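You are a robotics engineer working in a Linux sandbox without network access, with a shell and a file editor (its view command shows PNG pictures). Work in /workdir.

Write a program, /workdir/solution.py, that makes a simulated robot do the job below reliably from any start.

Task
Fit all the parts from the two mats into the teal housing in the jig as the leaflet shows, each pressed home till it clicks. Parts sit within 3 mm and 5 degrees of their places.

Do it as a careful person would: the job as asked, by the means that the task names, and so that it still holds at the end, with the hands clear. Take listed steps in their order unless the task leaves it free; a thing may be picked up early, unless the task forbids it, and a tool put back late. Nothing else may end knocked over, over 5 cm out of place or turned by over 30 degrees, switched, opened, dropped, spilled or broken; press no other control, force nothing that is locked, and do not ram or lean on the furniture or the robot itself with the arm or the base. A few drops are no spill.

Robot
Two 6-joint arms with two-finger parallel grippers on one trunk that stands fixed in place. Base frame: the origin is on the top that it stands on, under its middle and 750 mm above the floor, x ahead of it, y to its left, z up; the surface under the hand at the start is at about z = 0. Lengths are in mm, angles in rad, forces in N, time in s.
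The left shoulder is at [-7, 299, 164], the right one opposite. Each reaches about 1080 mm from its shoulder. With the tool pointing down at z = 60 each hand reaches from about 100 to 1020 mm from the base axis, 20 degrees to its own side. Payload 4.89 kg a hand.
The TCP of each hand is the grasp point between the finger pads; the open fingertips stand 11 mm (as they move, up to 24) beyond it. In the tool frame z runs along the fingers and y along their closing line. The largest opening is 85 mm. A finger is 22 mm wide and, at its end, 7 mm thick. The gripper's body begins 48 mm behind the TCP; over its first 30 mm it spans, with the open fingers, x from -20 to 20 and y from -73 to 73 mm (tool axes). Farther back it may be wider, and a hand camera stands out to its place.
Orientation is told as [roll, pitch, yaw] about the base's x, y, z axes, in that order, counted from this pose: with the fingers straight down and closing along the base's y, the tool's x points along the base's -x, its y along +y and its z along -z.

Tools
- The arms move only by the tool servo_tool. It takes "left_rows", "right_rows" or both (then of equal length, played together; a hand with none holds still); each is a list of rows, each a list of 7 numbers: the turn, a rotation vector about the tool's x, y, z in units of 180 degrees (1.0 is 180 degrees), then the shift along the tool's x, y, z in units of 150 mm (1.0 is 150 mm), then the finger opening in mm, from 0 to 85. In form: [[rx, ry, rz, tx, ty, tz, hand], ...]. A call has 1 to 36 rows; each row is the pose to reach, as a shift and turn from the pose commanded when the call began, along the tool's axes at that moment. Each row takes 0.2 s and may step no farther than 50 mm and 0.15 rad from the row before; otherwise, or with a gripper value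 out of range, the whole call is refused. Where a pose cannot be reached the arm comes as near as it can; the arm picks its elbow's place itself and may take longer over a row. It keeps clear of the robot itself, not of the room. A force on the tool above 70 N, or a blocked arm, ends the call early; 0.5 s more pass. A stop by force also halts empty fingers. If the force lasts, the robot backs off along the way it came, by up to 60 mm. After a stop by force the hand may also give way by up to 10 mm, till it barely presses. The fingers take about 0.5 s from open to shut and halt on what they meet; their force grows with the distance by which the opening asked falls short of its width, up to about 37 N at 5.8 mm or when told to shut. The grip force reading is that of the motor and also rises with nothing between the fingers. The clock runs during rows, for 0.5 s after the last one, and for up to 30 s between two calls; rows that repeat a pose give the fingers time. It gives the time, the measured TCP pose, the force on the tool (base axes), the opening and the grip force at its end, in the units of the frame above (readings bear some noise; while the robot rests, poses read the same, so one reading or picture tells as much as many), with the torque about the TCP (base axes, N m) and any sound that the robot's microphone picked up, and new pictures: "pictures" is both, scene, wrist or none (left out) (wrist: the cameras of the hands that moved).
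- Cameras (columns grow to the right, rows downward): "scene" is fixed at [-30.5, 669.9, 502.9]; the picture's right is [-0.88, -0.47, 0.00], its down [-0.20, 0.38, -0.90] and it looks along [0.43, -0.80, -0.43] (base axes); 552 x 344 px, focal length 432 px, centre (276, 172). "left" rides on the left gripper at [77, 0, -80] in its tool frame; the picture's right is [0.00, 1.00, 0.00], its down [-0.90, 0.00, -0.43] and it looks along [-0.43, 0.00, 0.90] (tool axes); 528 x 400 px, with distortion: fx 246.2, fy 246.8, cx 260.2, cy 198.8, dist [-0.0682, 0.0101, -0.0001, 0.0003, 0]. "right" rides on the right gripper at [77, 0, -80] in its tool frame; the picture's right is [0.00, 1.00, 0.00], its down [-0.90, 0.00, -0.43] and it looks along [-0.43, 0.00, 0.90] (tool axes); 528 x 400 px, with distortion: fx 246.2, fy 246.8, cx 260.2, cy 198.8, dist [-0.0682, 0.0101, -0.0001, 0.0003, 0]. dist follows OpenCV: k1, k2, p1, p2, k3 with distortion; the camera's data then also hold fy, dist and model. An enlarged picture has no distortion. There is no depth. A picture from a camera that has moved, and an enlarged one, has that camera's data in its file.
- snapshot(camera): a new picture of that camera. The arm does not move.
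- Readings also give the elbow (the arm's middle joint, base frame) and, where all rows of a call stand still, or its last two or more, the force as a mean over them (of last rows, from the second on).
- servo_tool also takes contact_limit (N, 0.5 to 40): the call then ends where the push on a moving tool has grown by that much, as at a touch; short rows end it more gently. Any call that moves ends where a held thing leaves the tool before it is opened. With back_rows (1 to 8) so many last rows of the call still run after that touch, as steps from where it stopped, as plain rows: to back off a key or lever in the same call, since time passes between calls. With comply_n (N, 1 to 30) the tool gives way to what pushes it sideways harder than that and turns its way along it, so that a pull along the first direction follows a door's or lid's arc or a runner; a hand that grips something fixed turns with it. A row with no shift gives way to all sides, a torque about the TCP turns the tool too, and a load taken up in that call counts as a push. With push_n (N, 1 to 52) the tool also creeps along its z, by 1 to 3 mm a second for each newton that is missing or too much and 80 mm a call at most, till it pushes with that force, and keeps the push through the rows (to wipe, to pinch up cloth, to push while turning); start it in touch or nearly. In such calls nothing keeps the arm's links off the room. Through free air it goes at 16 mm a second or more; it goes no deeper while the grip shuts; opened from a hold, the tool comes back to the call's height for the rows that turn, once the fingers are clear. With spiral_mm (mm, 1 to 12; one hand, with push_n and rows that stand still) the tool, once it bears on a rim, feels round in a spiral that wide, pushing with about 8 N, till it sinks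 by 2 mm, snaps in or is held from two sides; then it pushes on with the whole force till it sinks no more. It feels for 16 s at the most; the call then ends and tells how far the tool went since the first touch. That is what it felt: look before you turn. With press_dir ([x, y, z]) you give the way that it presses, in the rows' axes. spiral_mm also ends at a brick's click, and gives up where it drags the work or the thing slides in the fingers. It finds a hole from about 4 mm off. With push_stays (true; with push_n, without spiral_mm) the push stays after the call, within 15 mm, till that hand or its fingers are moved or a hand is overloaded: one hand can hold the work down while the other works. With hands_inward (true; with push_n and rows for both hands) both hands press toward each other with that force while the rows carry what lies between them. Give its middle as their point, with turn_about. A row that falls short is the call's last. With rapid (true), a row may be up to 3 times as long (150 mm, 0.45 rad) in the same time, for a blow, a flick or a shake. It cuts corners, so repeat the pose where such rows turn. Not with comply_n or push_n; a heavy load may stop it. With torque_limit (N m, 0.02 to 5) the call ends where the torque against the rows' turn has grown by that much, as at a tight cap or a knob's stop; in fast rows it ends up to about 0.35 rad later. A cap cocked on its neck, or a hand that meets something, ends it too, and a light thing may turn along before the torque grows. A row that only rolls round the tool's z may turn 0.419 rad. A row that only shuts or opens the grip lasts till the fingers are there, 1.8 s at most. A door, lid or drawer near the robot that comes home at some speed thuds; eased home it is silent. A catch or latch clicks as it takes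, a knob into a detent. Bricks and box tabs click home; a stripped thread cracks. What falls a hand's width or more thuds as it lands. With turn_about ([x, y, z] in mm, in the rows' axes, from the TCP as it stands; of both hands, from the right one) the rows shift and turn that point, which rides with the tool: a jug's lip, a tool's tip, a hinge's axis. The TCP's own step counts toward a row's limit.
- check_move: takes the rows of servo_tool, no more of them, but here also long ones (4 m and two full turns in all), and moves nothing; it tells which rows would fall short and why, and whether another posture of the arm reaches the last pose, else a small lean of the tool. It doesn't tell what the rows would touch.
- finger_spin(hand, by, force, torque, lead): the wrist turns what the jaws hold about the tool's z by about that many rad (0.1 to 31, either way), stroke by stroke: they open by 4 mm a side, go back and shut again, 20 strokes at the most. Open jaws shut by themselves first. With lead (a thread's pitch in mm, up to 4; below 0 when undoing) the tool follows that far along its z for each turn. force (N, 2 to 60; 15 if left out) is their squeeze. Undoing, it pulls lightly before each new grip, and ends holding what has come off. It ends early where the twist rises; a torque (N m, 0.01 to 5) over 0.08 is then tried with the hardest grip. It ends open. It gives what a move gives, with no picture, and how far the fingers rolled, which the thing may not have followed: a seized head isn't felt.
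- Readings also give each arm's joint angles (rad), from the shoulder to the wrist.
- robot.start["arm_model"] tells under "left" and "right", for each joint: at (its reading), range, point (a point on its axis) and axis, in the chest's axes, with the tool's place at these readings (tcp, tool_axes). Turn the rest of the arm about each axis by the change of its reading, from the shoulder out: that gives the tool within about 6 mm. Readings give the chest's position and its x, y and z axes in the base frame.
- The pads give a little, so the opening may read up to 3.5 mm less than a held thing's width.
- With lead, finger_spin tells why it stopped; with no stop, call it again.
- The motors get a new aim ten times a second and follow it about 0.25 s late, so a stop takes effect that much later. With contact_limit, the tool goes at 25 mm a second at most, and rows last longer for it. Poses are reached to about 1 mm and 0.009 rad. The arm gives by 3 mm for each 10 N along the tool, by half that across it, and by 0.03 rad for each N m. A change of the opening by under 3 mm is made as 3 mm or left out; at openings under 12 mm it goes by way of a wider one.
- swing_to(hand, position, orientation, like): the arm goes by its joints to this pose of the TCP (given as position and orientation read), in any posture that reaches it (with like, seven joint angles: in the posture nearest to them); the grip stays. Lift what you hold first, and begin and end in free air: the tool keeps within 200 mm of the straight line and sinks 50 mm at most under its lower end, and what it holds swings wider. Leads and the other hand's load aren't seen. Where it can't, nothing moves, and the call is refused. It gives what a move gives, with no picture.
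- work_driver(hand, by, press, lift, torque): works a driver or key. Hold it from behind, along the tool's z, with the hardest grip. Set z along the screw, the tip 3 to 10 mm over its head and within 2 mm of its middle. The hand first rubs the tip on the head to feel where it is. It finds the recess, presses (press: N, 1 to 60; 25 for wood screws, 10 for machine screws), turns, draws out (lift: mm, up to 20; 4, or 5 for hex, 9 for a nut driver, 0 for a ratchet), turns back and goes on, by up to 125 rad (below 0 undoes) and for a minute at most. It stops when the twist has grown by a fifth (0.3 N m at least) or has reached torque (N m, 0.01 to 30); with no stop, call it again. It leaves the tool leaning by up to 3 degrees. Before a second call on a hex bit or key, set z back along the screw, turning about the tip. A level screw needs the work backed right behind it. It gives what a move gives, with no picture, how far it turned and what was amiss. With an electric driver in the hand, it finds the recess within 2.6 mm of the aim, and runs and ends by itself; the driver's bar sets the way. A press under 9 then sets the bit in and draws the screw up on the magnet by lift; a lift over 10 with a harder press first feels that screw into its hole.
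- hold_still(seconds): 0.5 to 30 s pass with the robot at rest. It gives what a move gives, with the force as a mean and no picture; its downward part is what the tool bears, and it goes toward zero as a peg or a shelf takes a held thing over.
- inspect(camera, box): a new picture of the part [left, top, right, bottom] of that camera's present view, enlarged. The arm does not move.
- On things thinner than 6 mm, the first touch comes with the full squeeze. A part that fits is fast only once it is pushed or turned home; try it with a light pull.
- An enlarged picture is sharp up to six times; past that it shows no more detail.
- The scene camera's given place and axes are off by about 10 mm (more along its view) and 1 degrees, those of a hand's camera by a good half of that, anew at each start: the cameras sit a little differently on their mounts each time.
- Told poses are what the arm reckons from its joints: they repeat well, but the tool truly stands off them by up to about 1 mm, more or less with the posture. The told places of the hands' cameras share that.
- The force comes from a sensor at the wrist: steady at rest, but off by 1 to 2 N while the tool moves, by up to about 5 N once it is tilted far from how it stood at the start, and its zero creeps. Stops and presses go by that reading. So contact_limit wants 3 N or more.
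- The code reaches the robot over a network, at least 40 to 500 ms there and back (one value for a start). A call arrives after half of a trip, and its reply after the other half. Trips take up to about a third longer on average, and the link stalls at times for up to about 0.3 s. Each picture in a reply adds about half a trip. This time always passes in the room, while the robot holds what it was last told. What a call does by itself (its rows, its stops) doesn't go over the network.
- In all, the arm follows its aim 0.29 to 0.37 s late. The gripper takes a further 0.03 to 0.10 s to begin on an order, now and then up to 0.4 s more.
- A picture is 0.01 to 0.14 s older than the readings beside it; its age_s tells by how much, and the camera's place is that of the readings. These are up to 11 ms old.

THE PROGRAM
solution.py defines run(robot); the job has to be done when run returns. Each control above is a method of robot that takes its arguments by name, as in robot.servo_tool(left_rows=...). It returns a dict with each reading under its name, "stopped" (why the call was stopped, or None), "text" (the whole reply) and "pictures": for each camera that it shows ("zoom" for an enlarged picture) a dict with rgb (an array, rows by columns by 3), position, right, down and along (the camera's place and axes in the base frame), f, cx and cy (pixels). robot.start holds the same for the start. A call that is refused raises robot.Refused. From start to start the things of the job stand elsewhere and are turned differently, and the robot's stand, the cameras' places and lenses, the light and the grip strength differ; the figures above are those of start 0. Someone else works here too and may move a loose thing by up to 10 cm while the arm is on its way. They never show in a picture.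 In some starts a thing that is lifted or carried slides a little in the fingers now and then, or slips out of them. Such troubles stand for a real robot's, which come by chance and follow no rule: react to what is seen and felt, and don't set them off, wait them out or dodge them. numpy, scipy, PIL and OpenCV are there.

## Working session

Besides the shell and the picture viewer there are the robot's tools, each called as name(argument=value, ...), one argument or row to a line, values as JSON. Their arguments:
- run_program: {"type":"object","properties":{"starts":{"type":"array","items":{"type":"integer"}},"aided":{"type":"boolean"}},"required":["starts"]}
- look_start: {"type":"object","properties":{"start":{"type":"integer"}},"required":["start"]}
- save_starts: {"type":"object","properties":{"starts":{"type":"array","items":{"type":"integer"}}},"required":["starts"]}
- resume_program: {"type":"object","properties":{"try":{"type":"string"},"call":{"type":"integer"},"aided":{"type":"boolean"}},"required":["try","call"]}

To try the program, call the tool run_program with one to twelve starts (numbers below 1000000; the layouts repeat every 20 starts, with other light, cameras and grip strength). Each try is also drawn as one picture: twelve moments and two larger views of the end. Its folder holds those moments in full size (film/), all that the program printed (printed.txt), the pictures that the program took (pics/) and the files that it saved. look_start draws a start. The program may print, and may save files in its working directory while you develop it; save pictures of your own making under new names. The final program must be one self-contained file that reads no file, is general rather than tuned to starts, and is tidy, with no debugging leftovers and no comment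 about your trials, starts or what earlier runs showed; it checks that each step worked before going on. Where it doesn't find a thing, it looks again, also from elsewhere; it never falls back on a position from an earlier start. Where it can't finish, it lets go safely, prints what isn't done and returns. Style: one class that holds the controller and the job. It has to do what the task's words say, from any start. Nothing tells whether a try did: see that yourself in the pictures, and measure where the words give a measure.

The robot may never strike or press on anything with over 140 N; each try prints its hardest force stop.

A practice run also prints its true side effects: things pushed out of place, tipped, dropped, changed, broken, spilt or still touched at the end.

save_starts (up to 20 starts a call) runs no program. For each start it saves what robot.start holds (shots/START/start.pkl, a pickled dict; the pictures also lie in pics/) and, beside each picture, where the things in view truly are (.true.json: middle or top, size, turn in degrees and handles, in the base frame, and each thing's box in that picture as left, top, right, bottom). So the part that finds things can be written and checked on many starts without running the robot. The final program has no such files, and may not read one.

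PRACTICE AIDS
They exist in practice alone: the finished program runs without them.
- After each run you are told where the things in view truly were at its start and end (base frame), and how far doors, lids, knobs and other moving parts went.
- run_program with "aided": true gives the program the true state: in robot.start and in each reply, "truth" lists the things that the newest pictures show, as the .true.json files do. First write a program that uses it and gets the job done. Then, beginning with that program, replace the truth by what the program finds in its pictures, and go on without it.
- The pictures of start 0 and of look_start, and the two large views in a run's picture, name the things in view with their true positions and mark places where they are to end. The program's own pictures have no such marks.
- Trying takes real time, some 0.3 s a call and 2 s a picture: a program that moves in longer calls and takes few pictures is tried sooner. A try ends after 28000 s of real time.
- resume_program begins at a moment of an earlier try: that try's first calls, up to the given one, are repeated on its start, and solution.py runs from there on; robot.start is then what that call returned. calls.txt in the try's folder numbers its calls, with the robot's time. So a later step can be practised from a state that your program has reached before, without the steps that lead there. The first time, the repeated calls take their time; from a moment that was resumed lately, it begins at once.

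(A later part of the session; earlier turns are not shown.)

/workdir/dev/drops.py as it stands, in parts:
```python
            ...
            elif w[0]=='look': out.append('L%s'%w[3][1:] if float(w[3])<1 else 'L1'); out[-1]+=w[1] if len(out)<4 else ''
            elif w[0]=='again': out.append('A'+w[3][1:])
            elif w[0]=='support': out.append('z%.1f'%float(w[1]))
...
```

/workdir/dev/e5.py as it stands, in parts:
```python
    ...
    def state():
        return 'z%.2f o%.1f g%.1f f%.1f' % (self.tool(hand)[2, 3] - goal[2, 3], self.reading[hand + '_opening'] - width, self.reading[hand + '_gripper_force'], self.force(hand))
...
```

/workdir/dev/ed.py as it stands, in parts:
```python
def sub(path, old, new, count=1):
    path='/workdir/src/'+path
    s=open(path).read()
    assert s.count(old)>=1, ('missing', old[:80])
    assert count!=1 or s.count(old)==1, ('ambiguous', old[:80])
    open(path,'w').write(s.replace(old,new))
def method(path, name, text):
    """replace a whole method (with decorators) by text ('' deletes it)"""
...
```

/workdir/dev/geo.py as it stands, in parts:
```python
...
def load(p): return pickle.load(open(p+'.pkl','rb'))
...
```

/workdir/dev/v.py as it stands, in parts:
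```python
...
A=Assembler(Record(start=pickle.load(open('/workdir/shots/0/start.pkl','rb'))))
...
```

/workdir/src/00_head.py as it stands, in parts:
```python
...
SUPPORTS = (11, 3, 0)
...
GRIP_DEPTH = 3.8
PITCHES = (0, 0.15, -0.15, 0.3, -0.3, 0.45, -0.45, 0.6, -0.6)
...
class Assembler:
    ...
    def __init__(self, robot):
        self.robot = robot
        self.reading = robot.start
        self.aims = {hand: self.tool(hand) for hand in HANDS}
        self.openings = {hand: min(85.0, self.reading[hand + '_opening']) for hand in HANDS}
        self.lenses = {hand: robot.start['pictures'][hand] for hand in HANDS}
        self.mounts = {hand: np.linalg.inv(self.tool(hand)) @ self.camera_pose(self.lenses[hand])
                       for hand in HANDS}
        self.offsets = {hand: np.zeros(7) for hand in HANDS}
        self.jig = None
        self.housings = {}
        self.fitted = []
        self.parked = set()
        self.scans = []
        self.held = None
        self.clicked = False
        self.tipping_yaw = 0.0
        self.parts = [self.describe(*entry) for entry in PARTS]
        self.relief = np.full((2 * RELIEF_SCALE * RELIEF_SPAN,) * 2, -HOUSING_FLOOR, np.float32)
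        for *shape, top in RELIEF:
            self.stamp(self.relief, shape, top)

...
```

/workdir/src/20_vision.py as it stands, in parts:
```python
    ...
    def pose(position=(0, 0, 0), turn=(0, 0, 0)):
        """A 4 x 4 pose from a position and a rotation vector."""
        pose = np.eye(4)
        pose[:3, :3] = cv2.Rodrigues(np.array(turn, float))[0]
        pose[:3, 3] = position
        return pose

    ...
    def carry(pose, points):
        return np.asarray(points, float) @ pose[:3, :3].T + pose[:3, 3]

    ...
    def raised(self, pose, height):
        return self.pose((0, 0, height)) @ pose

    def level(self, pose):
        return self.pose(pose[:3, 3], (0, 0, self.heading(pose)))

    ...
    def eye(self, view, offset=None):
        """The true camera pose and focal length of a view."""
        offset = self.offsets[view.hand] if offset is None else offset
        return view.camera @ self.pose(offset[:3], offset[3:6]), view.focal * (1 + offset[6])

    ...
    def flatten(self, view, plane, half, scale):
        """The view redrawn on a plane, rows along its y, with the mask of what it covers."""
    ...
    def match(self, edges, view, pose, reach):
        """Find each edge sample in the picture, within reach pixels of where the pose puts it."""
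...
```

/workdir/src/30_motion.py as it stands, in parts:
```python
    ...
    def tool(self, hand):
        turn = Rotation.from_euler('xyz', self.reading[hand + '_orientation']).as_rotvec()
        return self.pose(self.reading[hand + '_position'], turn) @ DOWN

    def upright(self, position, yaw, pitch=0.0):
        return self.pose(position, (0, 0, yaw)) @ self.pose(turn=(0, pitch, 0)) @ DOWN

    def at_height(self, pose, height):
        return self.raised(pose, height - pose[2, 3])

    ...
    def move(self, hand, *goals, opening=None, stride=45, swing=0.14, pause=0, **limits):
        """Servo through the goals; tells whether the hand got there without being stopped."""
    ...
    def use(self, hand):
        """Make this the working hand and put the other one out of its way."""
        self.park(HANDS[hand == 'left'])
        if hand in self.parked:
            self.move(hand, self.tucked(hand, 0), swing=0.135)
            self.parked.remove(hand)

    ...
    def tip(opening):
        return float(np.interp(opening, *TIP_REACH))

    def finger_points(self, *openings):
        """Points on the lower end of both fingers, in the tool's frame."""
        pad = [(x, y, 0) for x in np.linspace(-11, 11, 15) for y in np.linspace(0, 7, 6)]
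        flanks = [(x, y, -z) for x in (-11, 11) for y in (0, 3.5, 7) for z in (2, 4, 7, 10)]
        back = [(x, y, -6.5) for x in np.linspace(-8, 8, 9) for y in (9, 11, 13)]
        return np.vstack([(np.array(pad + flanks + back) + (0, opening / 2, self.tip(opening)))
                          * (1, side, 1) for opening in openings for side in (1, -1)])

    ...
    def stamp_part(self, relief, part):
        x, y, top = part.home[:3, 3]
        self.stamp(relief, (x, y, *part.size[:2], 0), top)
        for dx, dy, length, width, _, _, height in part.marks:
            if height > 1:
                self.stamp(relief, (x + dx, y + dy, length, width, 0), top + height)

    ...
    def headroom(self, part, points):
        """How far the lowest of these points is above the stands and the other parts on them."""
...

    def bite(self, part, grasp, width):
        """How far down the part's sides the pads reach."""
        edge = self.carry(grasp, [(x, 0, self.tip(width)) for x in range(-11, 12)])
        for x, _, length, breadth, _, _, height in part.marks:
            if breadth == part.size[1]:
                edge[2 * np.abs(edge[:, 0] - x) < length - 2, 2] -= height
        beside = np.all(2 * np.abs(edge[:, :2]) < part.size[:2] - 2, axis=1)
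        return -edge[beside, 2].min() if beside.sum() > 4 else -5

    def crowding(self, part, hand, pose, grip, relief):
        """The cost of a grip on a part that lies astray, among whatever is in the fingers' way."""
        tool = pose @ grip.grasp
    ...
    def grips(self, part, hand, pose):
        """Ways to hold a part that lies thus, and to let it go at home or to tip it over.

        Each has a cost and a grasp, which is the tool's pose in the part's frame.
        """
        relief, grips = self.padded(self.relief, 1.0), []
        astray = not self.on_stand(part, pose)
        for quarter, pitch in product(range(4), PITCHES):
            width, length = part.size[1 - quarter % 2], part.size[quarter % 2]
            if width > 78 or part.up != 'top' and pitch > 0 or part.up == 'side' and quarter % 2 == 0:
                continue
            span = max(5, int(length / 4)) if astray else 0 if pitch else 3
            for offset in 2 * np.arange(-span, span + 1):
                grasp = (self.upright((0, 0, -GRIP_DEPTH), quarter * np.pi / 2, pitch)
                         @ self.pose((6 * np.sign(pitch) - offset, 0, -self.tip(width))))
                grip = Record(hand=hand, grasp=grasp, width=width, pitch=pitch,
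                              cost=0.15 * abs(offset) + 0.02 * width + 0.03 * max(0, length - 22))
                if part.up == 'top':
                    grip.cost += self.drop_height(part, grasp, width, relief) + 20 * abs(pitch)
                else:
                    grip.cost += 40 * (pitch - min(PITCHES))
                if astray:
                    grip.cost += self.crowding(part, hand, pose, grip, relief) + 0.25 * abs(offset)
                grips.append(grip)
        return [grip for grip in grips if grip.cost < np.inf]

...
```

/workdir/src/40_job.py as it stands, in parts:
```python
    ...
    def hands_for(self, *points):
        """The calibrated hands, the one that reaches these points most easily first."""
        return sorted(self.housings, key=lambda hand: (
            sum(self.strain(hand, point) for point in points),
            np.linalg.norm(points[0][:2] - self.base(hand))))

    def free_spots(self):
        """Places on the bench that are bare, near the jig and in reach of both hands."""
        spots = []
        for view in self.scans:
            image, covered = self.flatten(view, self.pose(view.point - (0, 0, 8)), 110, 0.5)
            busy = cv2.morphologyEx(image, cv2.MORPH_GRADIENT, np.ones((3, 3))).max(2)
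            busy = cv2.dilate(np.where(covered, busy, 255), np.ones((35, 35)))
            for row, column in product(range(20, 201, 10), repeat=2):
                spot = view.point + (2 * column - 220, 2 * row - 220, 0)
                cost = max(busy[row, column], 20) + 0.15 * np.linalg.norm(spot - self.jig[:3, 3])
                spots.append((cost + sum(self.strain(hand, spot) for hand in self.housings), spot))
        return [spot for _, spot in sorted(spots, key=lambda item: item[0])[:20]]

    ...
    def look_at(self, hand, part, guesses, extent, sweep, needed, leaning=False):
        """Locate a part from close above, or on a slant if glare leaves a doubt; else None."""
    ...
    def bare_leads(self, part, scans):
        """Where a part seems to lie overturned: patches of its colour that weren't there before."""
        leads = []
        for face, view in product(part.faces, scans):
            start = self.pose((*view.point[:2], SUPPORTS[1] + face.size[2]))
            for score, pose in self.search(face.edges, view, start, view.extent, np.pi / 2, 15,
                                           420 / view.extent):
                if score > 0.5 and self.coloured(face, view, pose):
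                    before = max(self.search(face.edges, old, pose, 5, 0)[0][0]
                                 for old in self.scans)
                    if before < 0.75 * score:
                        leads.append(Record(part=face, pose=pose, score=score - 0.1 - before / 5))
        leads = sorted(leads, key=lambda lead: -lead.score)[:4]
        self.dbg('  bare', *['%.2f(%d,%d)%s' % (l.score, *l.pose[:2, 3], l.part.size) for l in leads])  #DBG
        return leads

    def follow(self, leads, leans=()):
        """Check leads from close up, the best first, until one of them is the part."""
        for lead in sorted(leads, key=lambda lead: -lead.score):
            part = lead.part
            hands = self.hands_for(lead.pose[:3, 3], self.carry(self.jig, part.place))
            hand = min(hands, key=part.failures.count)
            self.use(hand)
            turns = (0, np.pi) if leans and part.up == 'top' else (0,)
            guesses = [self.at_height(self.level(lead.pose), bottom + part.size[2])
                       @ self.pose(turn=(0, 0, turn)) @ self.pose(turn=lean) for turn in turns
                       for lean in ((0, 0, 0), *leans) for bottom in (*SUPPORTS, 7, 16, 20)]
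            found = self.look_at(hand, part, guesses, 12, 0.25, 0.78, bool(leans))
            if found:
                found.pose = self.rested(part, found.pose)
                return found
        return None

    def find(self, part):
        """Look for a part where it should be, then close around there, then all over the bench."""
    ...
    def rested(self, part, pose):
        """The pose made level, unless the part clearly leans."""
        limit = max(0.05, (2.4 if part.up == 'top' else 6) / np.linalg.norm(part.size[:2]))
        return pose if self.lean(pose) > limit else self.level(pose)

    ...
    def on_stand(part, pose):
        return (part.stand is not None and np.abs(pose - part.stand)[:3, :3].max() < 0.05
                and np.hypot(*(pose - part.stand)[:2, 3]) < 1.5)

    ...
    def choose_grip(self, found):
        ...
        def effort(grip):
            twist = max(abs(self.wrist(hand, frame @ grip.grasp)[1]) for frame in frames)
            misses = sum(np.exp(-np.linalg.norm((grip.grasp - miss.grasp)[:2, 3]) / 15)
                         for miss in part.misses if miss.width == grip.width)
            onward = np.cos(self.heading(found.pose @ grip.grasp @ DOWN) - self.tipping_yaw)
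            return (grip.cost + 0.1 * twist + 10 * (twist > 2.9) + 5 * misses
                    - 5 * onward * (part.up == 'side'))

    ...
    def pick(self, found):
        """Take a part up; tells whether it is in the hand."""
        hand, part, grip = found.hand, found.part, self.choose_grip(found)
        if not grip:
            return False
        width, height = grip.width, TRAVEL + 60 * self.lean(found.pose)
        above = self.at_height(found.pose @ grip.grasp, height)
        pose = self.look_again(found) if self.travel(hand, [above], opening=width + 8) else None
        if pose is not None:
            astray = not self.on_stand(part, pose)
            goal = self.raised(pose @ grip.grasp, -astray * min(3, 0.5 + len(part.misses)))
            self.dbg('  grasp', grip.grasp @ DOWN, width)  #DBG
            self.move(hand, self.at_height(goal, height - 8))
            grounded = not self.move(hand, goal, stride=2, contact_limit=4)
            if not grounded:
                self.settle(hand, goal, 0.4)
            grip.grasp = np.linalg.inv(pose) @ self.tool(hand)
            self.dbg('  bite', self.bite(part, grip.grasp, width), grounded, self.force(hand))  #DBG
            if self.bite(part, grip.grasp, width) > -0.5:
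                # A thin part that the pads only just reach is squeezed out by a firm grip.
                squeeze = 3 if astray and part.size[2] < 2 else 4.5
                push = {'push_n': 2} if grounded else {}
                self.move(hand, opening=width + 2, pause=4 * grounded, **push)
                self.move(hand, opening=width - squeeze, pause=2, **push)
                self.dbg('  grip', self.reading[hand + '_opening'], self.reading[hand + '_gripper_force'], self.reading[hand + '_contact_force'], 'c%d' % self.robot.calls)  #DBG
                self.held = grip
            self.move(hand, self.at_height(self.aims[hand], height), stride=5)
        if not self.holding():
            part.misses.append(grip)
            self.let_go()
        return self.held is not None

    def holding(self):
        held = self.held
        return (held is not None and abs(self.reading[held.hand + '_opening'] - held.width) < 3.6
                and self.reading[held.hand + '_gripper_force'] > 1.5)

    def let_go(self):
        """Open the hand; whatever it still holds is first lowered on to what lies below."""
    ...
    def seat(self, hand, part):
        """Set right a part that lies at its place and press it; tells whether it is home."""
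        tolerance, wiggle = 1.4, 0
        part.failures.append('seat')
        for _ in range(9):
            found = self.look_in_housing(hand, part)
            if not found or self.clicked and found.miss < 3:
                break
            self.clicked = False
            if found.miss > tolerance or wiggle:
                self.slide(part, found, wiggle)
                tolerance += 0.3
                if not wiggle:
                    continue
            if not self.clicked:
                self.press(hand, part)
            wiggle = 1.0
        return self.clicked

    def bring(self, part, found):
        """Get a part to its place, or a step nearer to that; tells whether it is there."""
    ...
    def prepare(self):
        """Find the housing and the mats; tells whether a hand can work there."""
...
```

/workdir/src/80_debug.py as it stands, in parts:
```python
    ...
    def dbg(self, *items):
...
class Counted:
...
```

View /workdir/dev/a.png

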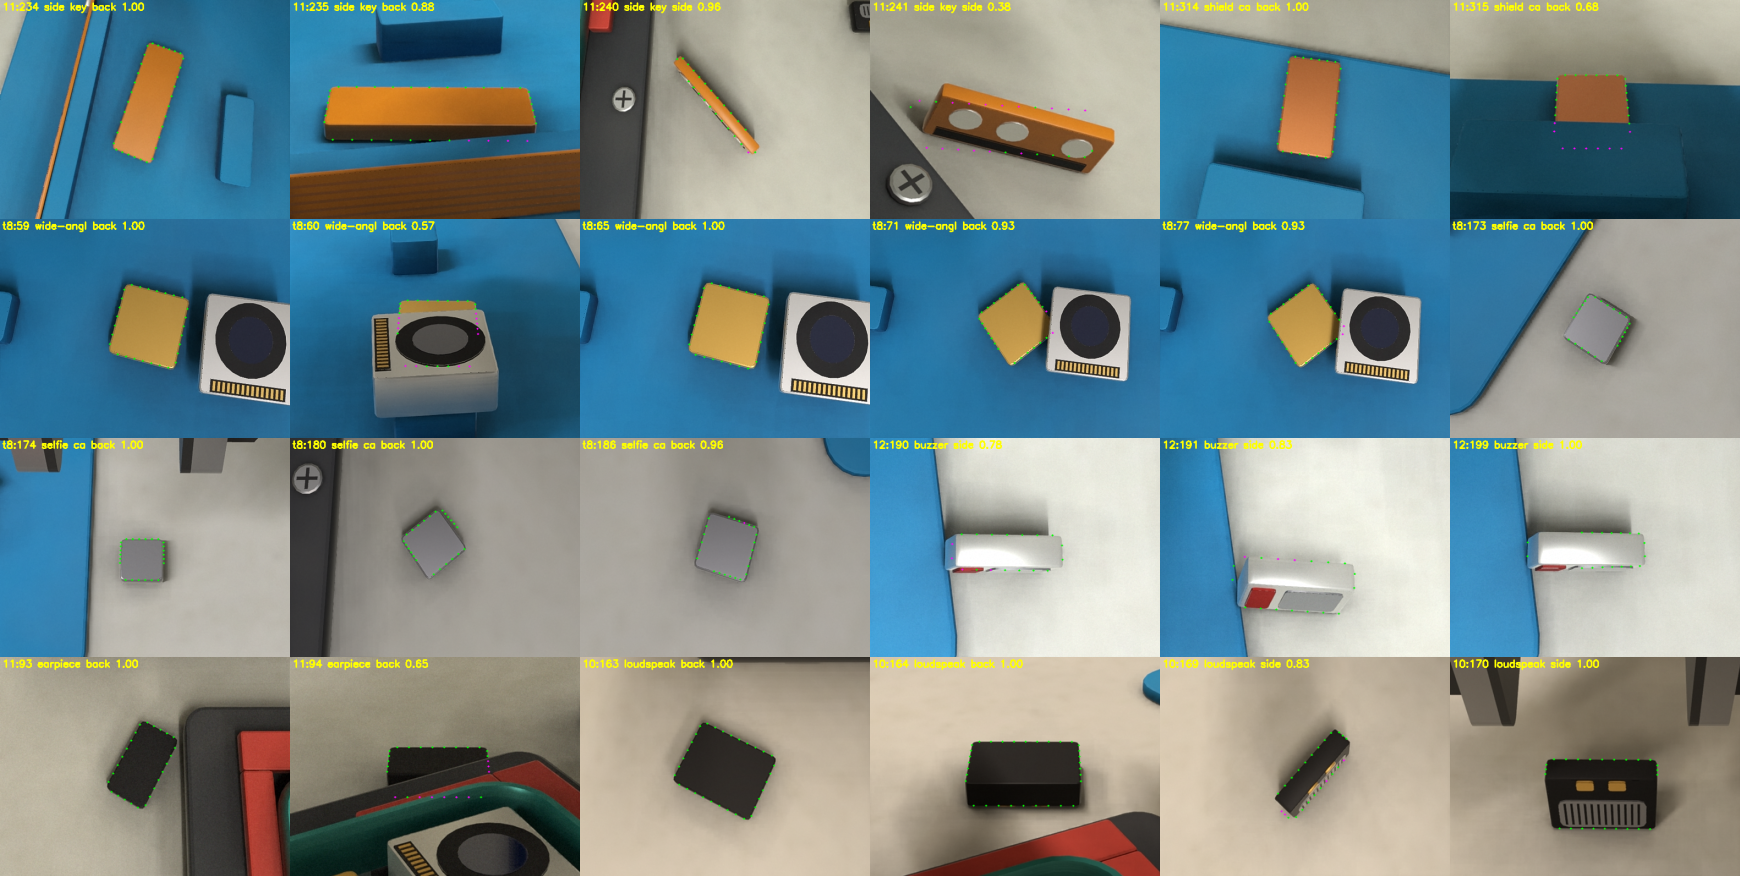

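```bash
cd /workdir && cat dev/v.py | head -30; cat > dev/spots.py <<'EOF'
exec(open('/workdir/dev/v.py').read())
tiles=[]
for run in sorted(glob.glob('/workdir/runs/037*'))[:12:2]:
    st=pickle.load(open(run+'/state.pkl','rb')); A.jig=st['jig']; A.housings=st['housings']; A.offsets=st['offsets']; A.scans=[]
    for f in sorted(glob.glob(run+'/scan*.pkl'))[:3]:
        o=pickle.load(open(f,'rb')); o.image=o.image.astype(np.float32); A.scans.append(o)
    v=A.scans[2]
    im,cov=A.flatten(v,A.pose((*A.jig[:2,3],3)),300,1.0)
    im=(im*cov[...,None]).astype(np.uint8)[...,::-1].copy()
    for k,s in enumerate(A.free_spots()):
        cv2.circle(im,(int(s[0]-A.jig[0,3]+300),int(s[1]-A.jig[1,3]+300)),3,(0,0,255) if k else (0,255,0),-1)
    tiles.append(im)
cv2.imwrite('/workdir/dev/a.png',np.vstack([np.hstack(tiles[:3]),np.hstack(tiles[3:])]))
EOF
python3 dev/spots.py
```

```text
import sys,pickle,time,json,glob,os
src=''.join(open(f).read() for f in sorted(glob.glob('/workdir/src/[0-9]*.py')))
exec(compile(src,'/workdir/solution.py','exec'))
np.set_printoptions(precision=2,suppress=True,linewidth=170)
A=Assembler(Record(start=pickle.load(open('/workdir/shots/0/start.pkl','rb'))))
PT={p.name:p for p in A.parts}
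def vload(path):
    d=Record(**pickle.load(open(path,'rb'))); d.rgb=cv2.imdecode(d.png,1); d.image=cv2.GaussianBlur(d.rgb.astype(np.float32),(0,0),.7); A.offsets[d.hand]=d.offset; return d
def overlay(view,edges,pose,text=''):
    im=view.rgb[...,::-1].copy(); m=A.match(edges,view,pose,2)
    uv=A.project(view,A.carry(pose,A.visible_rim(edges,view,pose)[0]))
    for p,g in zip(uv,m.good&m.close):
        if np.abs(p).max()<2000: cv2.circle(im,(int(p[0]*16),int(p[1]*16)),20,(0,255,0) if g else (255,0,255),-1,cv2.LINE_AA,4)
    im=im[::-1,::-1].copy(); cv2.putText(im,text,(4,18),0,.6,(0,255,255),2); return im
def sheet(ims,cols,path='/workdir/dev/a.png',scale=1):
    ims=[cv2.resize(i,None,fx=scale,fy=scale,interpolation=cv2.INTER_AREA) for i in ims]
    H=max(i.shape[0] for i in ims);W=max(i.shape[1] for i in ims)
    ims=[np.pad(i,((0,H-i.shape[0]),(0,W-i.shape[1]),(0,0))) for i in ims]
    while len(ims)%cols: ims.append(ims[0]*0)
    cv2.imwrite(path,np.vstack([np.hstack(ims[i:i+cols]) for i in range(0,len(ims),cols)]))
```

View /workdir/dev/a.png

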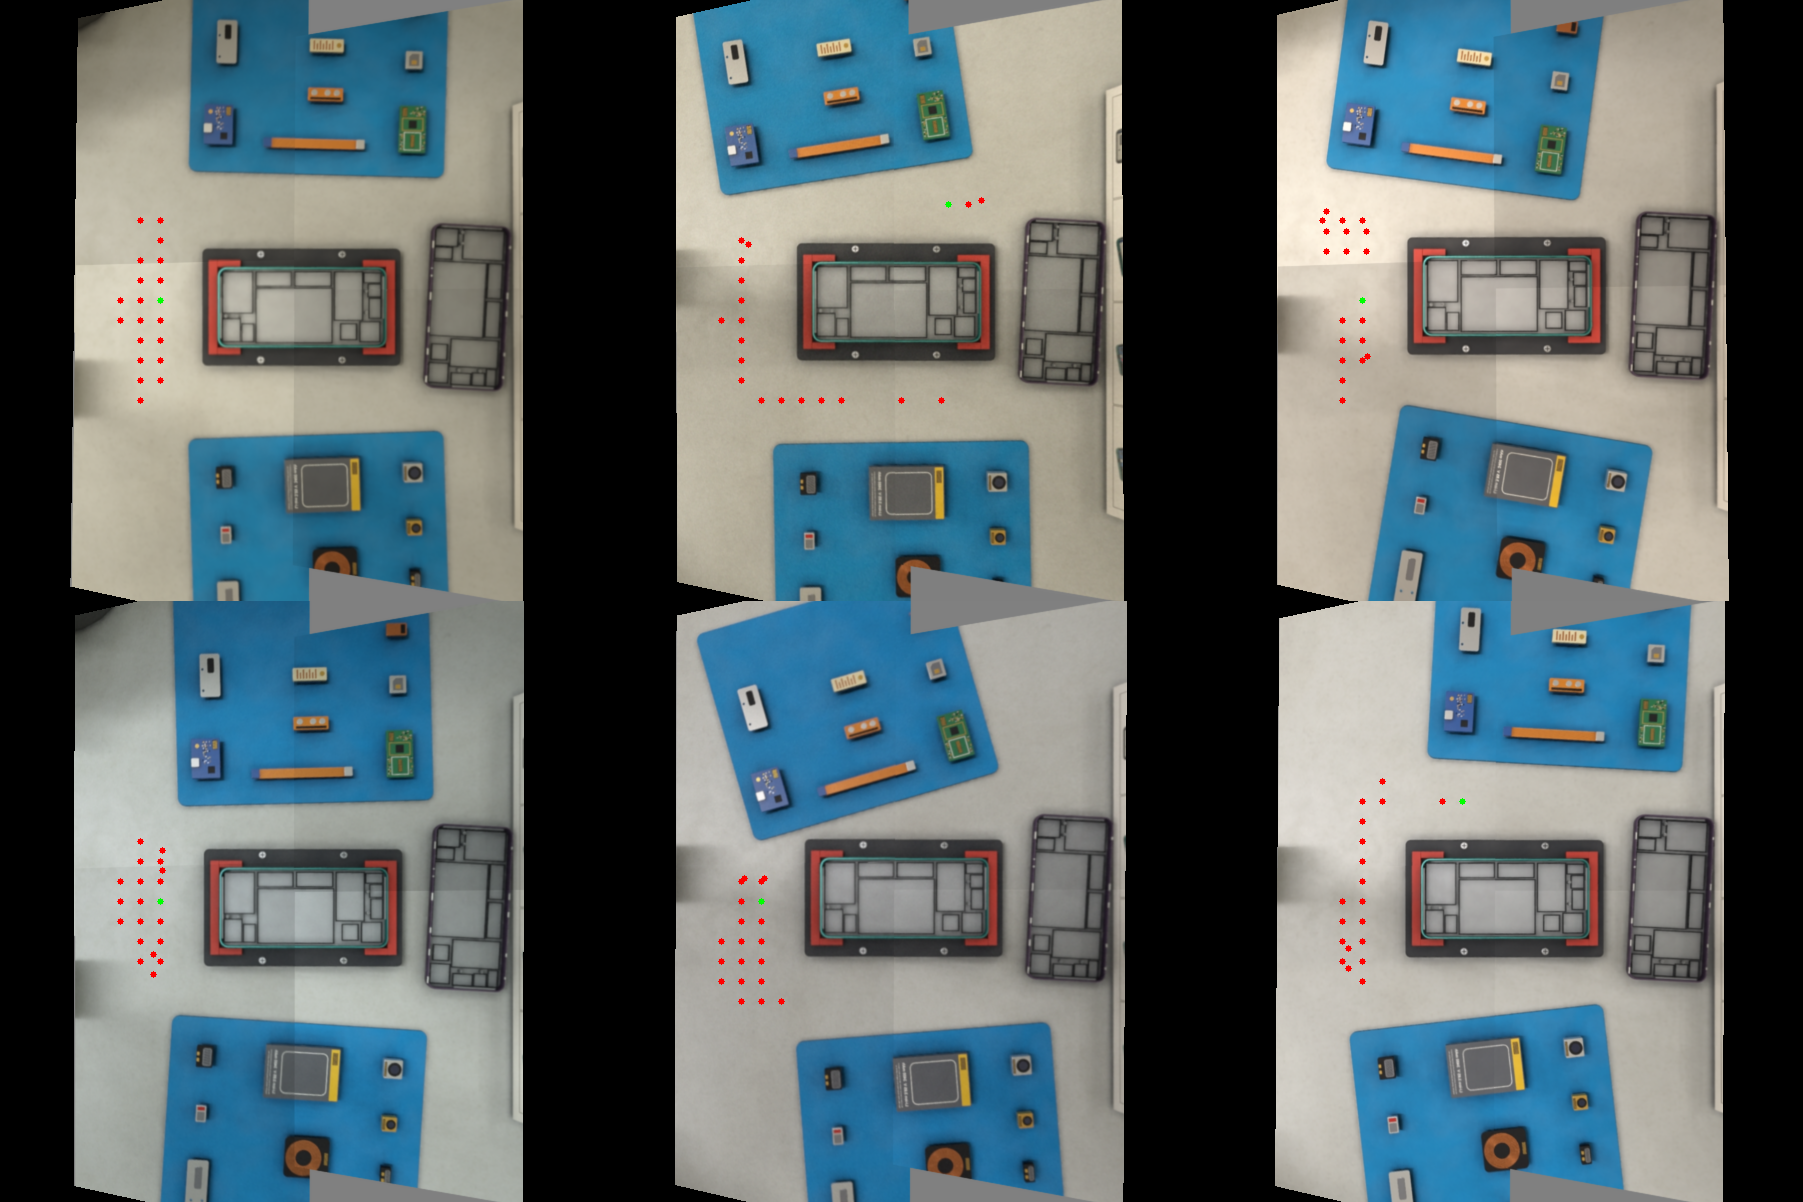

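```bash
cd /workdir && cp -r src dev/src_037 && python3 - <<'EOF'
exec(open('dev/ed.py').read())
# larger bare window
sub('40_job.py',"np.ones((35, 35)))","np.ones((51, 51)))")
# flanks further up
sub('30_motion.py',"for y in (0, 3.5, 7) for z in (2, 4, 7, 10)]","for y in (0, 3.5, 7) for z in range(2, 25, 2)]")
method('30_motion.py','bite','''
    def bite(self, part, grasp, width):
        """How far down the part's sides the pads reach."""
        edge = self.carry(grasp, [(x / 4, 0, self.tip(width)) for x in range(-44, 45)])
        for x, _, length, breadth, _, _, height in part.marks:
            if breadth == part.size[1]:
                edge[2 * np.abs(edge[:, 0] - x) < length - 2, 2] -= height
        beside = np.all(2 * np.abs(edge[:, :2]) < part.size[:2] - 2, axis=1)
        enough = beside.sum() / 4 > min(4, part.size[1] - 2.5)
        return -edge[beside, 2].min() if enough else -5
''')
sub('30_motion.py',"""                grasp = (self.upright((0, 0, -GRIP_DEPTH), quarter * np.pi / 2, pitch)
""","""                grasp = (self.upright((0, 0, -depth), quarter * np.pi / 2, pitch)
""")
sub('30_motion.py',"""        astray = not self.on_stand(part, pose)
        for quarter, pitch in product(range(4), PITCHES):
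""","""        astray = not self.on_stand(part, pose)
        depth = max(GRIP_DEPTH, 0.7 * part.size[2] * (part.up != 'top'))
        for quarter, pitch in product(range(4), PITCHES):
""")
# bare faces lie level
method('40_job.py','follow','''
    def follow(self, leads, leans=()):
        """Check leads from close up, the best first, until one of them is the part."""
        for lead in sorted(leads, key=lambda lead: -lead.score):
            part = lead.part
            hands = self.hands_for(lead.pose[:3, 3], self.carry(self.jig, part.place))
            hand = min(hands, key=part.failures.count)
            self.use(hand)
            turns = [self.pose(turn=(0, 0, turn)) @ self.pose(turn=lean) for turn in (0, np.pi)
                     for lean in ((0, 0, 0), *leans)] if leans and part.up == 'top' else [np.eye(4)]
            guesses = [self.at_height(self.level(lead.pose), bottom + part.size[2]) @ turn
                       for turn in turns for bottom in (*SUPPORTS, 7, 16, 20)]
            found = self.look_at(hand, part, guesses, 12, 0.25, 0.78, bool(leans))
            if found:
                found.pose = self.rested(part, found.pose)
                return found
        return None
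''')
# novelty also against the last look at each fitted part
sub('40_job.py',"""                                 for old in self.scans)""","""                                 for old in self.scans + self.proofs)""")
sub('00_head.py',"""        self.scans = []
""","""        self.scans = []
        self.proofs = []
""")
sub('40_job.py',"""            wiggle = 1.0
        return self.clicked""","""            wiggle = 1.0
        if found and self.clicked:
            self.proofs.append(found.view)
        return self.clicked""")
sub('40_job.py',"""            misses = sum(np.exp(-np.linalg.norm((grip.grasp - miss.grasp)[:2, 3]) / 15)
                         for miss in part.misses if miss.width == grip.width)
""","""            misses = sum(np.exp(-np.linalg.norm((grip.grasp - miss.grasp)[:2] / (2, 2, 2, 15)))
                         for miss in part.misses)
""")
sub('40_job.py',"""            goal = self.raised(pose @ grip.grasp, -astray * min(3, 0.5 + len(part.misses)))
""","""            goal = self.raised(pose @ grip.grasp, -astray * min(3, 0.5 + len(part.misses)))
            if astray and abs(pose[2, 3] - part.size[2] - SUPPORTS[0]) < 2:
                # Fingers that reach down the sides of a stand would lift the whole mat.
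                fingers = self.carry(goal, self.finger_points(width + 1))
                goal = self.raised(goal, max(0, -self.headroom(part, fingers)))
""")
method('40_job.py','holding','''
    def holding(self):
        held = self.held
        return (held is not None and self.reading[held.hand + '_gripper_force'] > 1.5
                and -3.6 < self.reading[held.hand + '_opening'] - held.width < 3.6)
''')
EOF
grep -h "^  grip" runs/03[1457]*/log.txt | wc -l; python3 - <<'EOF'
import glob,re,collections
out=collections.defaultdict(list)
for f in glob.glob('/workdir/runs/03[1457]*/log.txt'):
    for blk in open(f).read().split('\n== ')[1:]:
        name=re.match(r'[a-z\- ]+',blk).group().strip()
        for m in re.finditer(r'grasp .* ([\d.]+)\n(?:.*\n){0,8}?  grip ([\d.]+) ([\d.]+)',blk):
            d=float(m.group(2))-float(m.group(1))
            if d>0.55: out[name].append('%s:%.1f/%s'%(f.split('/')[-2].replace('_start','.')[1:],d,m.group(3)[:-3]))
for k,v in out.items(): print(k,v)
EOF
```

```text
1260
card reader ['35.11:1.3/16', '37.5:1.9/23', '37.3:1.7/24']
charging coil ['37.3:1.0/11']
```

```bash
cd /workdir && python3 - <<'EOF'
exec(open('dev/ed.py').read())
sub('30_motion.py',"xxxx","",0) if False else None
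method('40_job.py','holding','''
    def holding(self):
        held = self.held
        return (held is not None and abs(self.reading[held.hand + '_opening'] - held.width) < 3.6
                and self.reading[held.hand + '_gripper_force'] > 1.5)
''')
sub('40_job.py',"""                self.held = grip
""","""                self.held = grip
                if self.reading[hand + '_opening'] > width + 0.9:
                    self.move(hand, opening=width + 8, pause=2)
""")
EOF
cat > dev/e7.py <<'EOF'

class Flipper(Assembler):
    def scan(self, point, height=420):
        if height == 420 and len(self.scans) == 3:
            self.wide = getattr(self, 'wide', 0) + 1
            if self.wide > 1:
                return []
        return super().scan(point, height)

    def run(self):
        self.prepare()
        group = int(abs(self.parts[0].stand[0, 3]) * 1000) % 4
        for part in self.parts[group::4]:
            self.dbg('==', part.name, self.reading['clock'], 'c%d' % self.robot.calls)
            self.wide = 0
            found = self.find(part)
            back = [face for face in part.faces if face.up == 'back'][0]
            back.stand = part.stand
            found.part = Record(**dict(vars(back), edges=part.edges, marks=part.marks, size=part.size))
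            self.bring(part, found)
            back.stand = None
            self.dbg('  DROP', self.tool(found.hand)[:3, 3], 'c%d' % self.robot.calls)
            done = False
            for _ in range(7):
                found = self.find(part)
                if not found:
                    break
                self.dbg('  found', found.part.up)
                self.clicked = False
                if self.bring(part, found):
                    done = part.place[2] > 0 or self.seat(found.hand, part)
                    break
            self.dbg('RESULT', part.name, done)
            if done:
                self.fitted.append(part.name)
                self.stamp_part(self.relief, part)
            else:
                break


def run(robot):
    Flipper(Counted(robot)).run()
EOF
python3 - <<'EOF'
s=open('/workdir/dev/drops.py').read()
s=s.replace("            elif w[0]=='again'","            elif w[0]=='found': out.append(w[1].upper())\n            elif w[0]=='aside': out.append('AS%d'%float(w[3]))\n            elif w[0]=='again'").replace("[:200]","[:420]")
open('/workdir/dev/drops.py','w').write(s)
EOF
dev/build.sh dev/e7.py
```

```text
1440 solution.py
```

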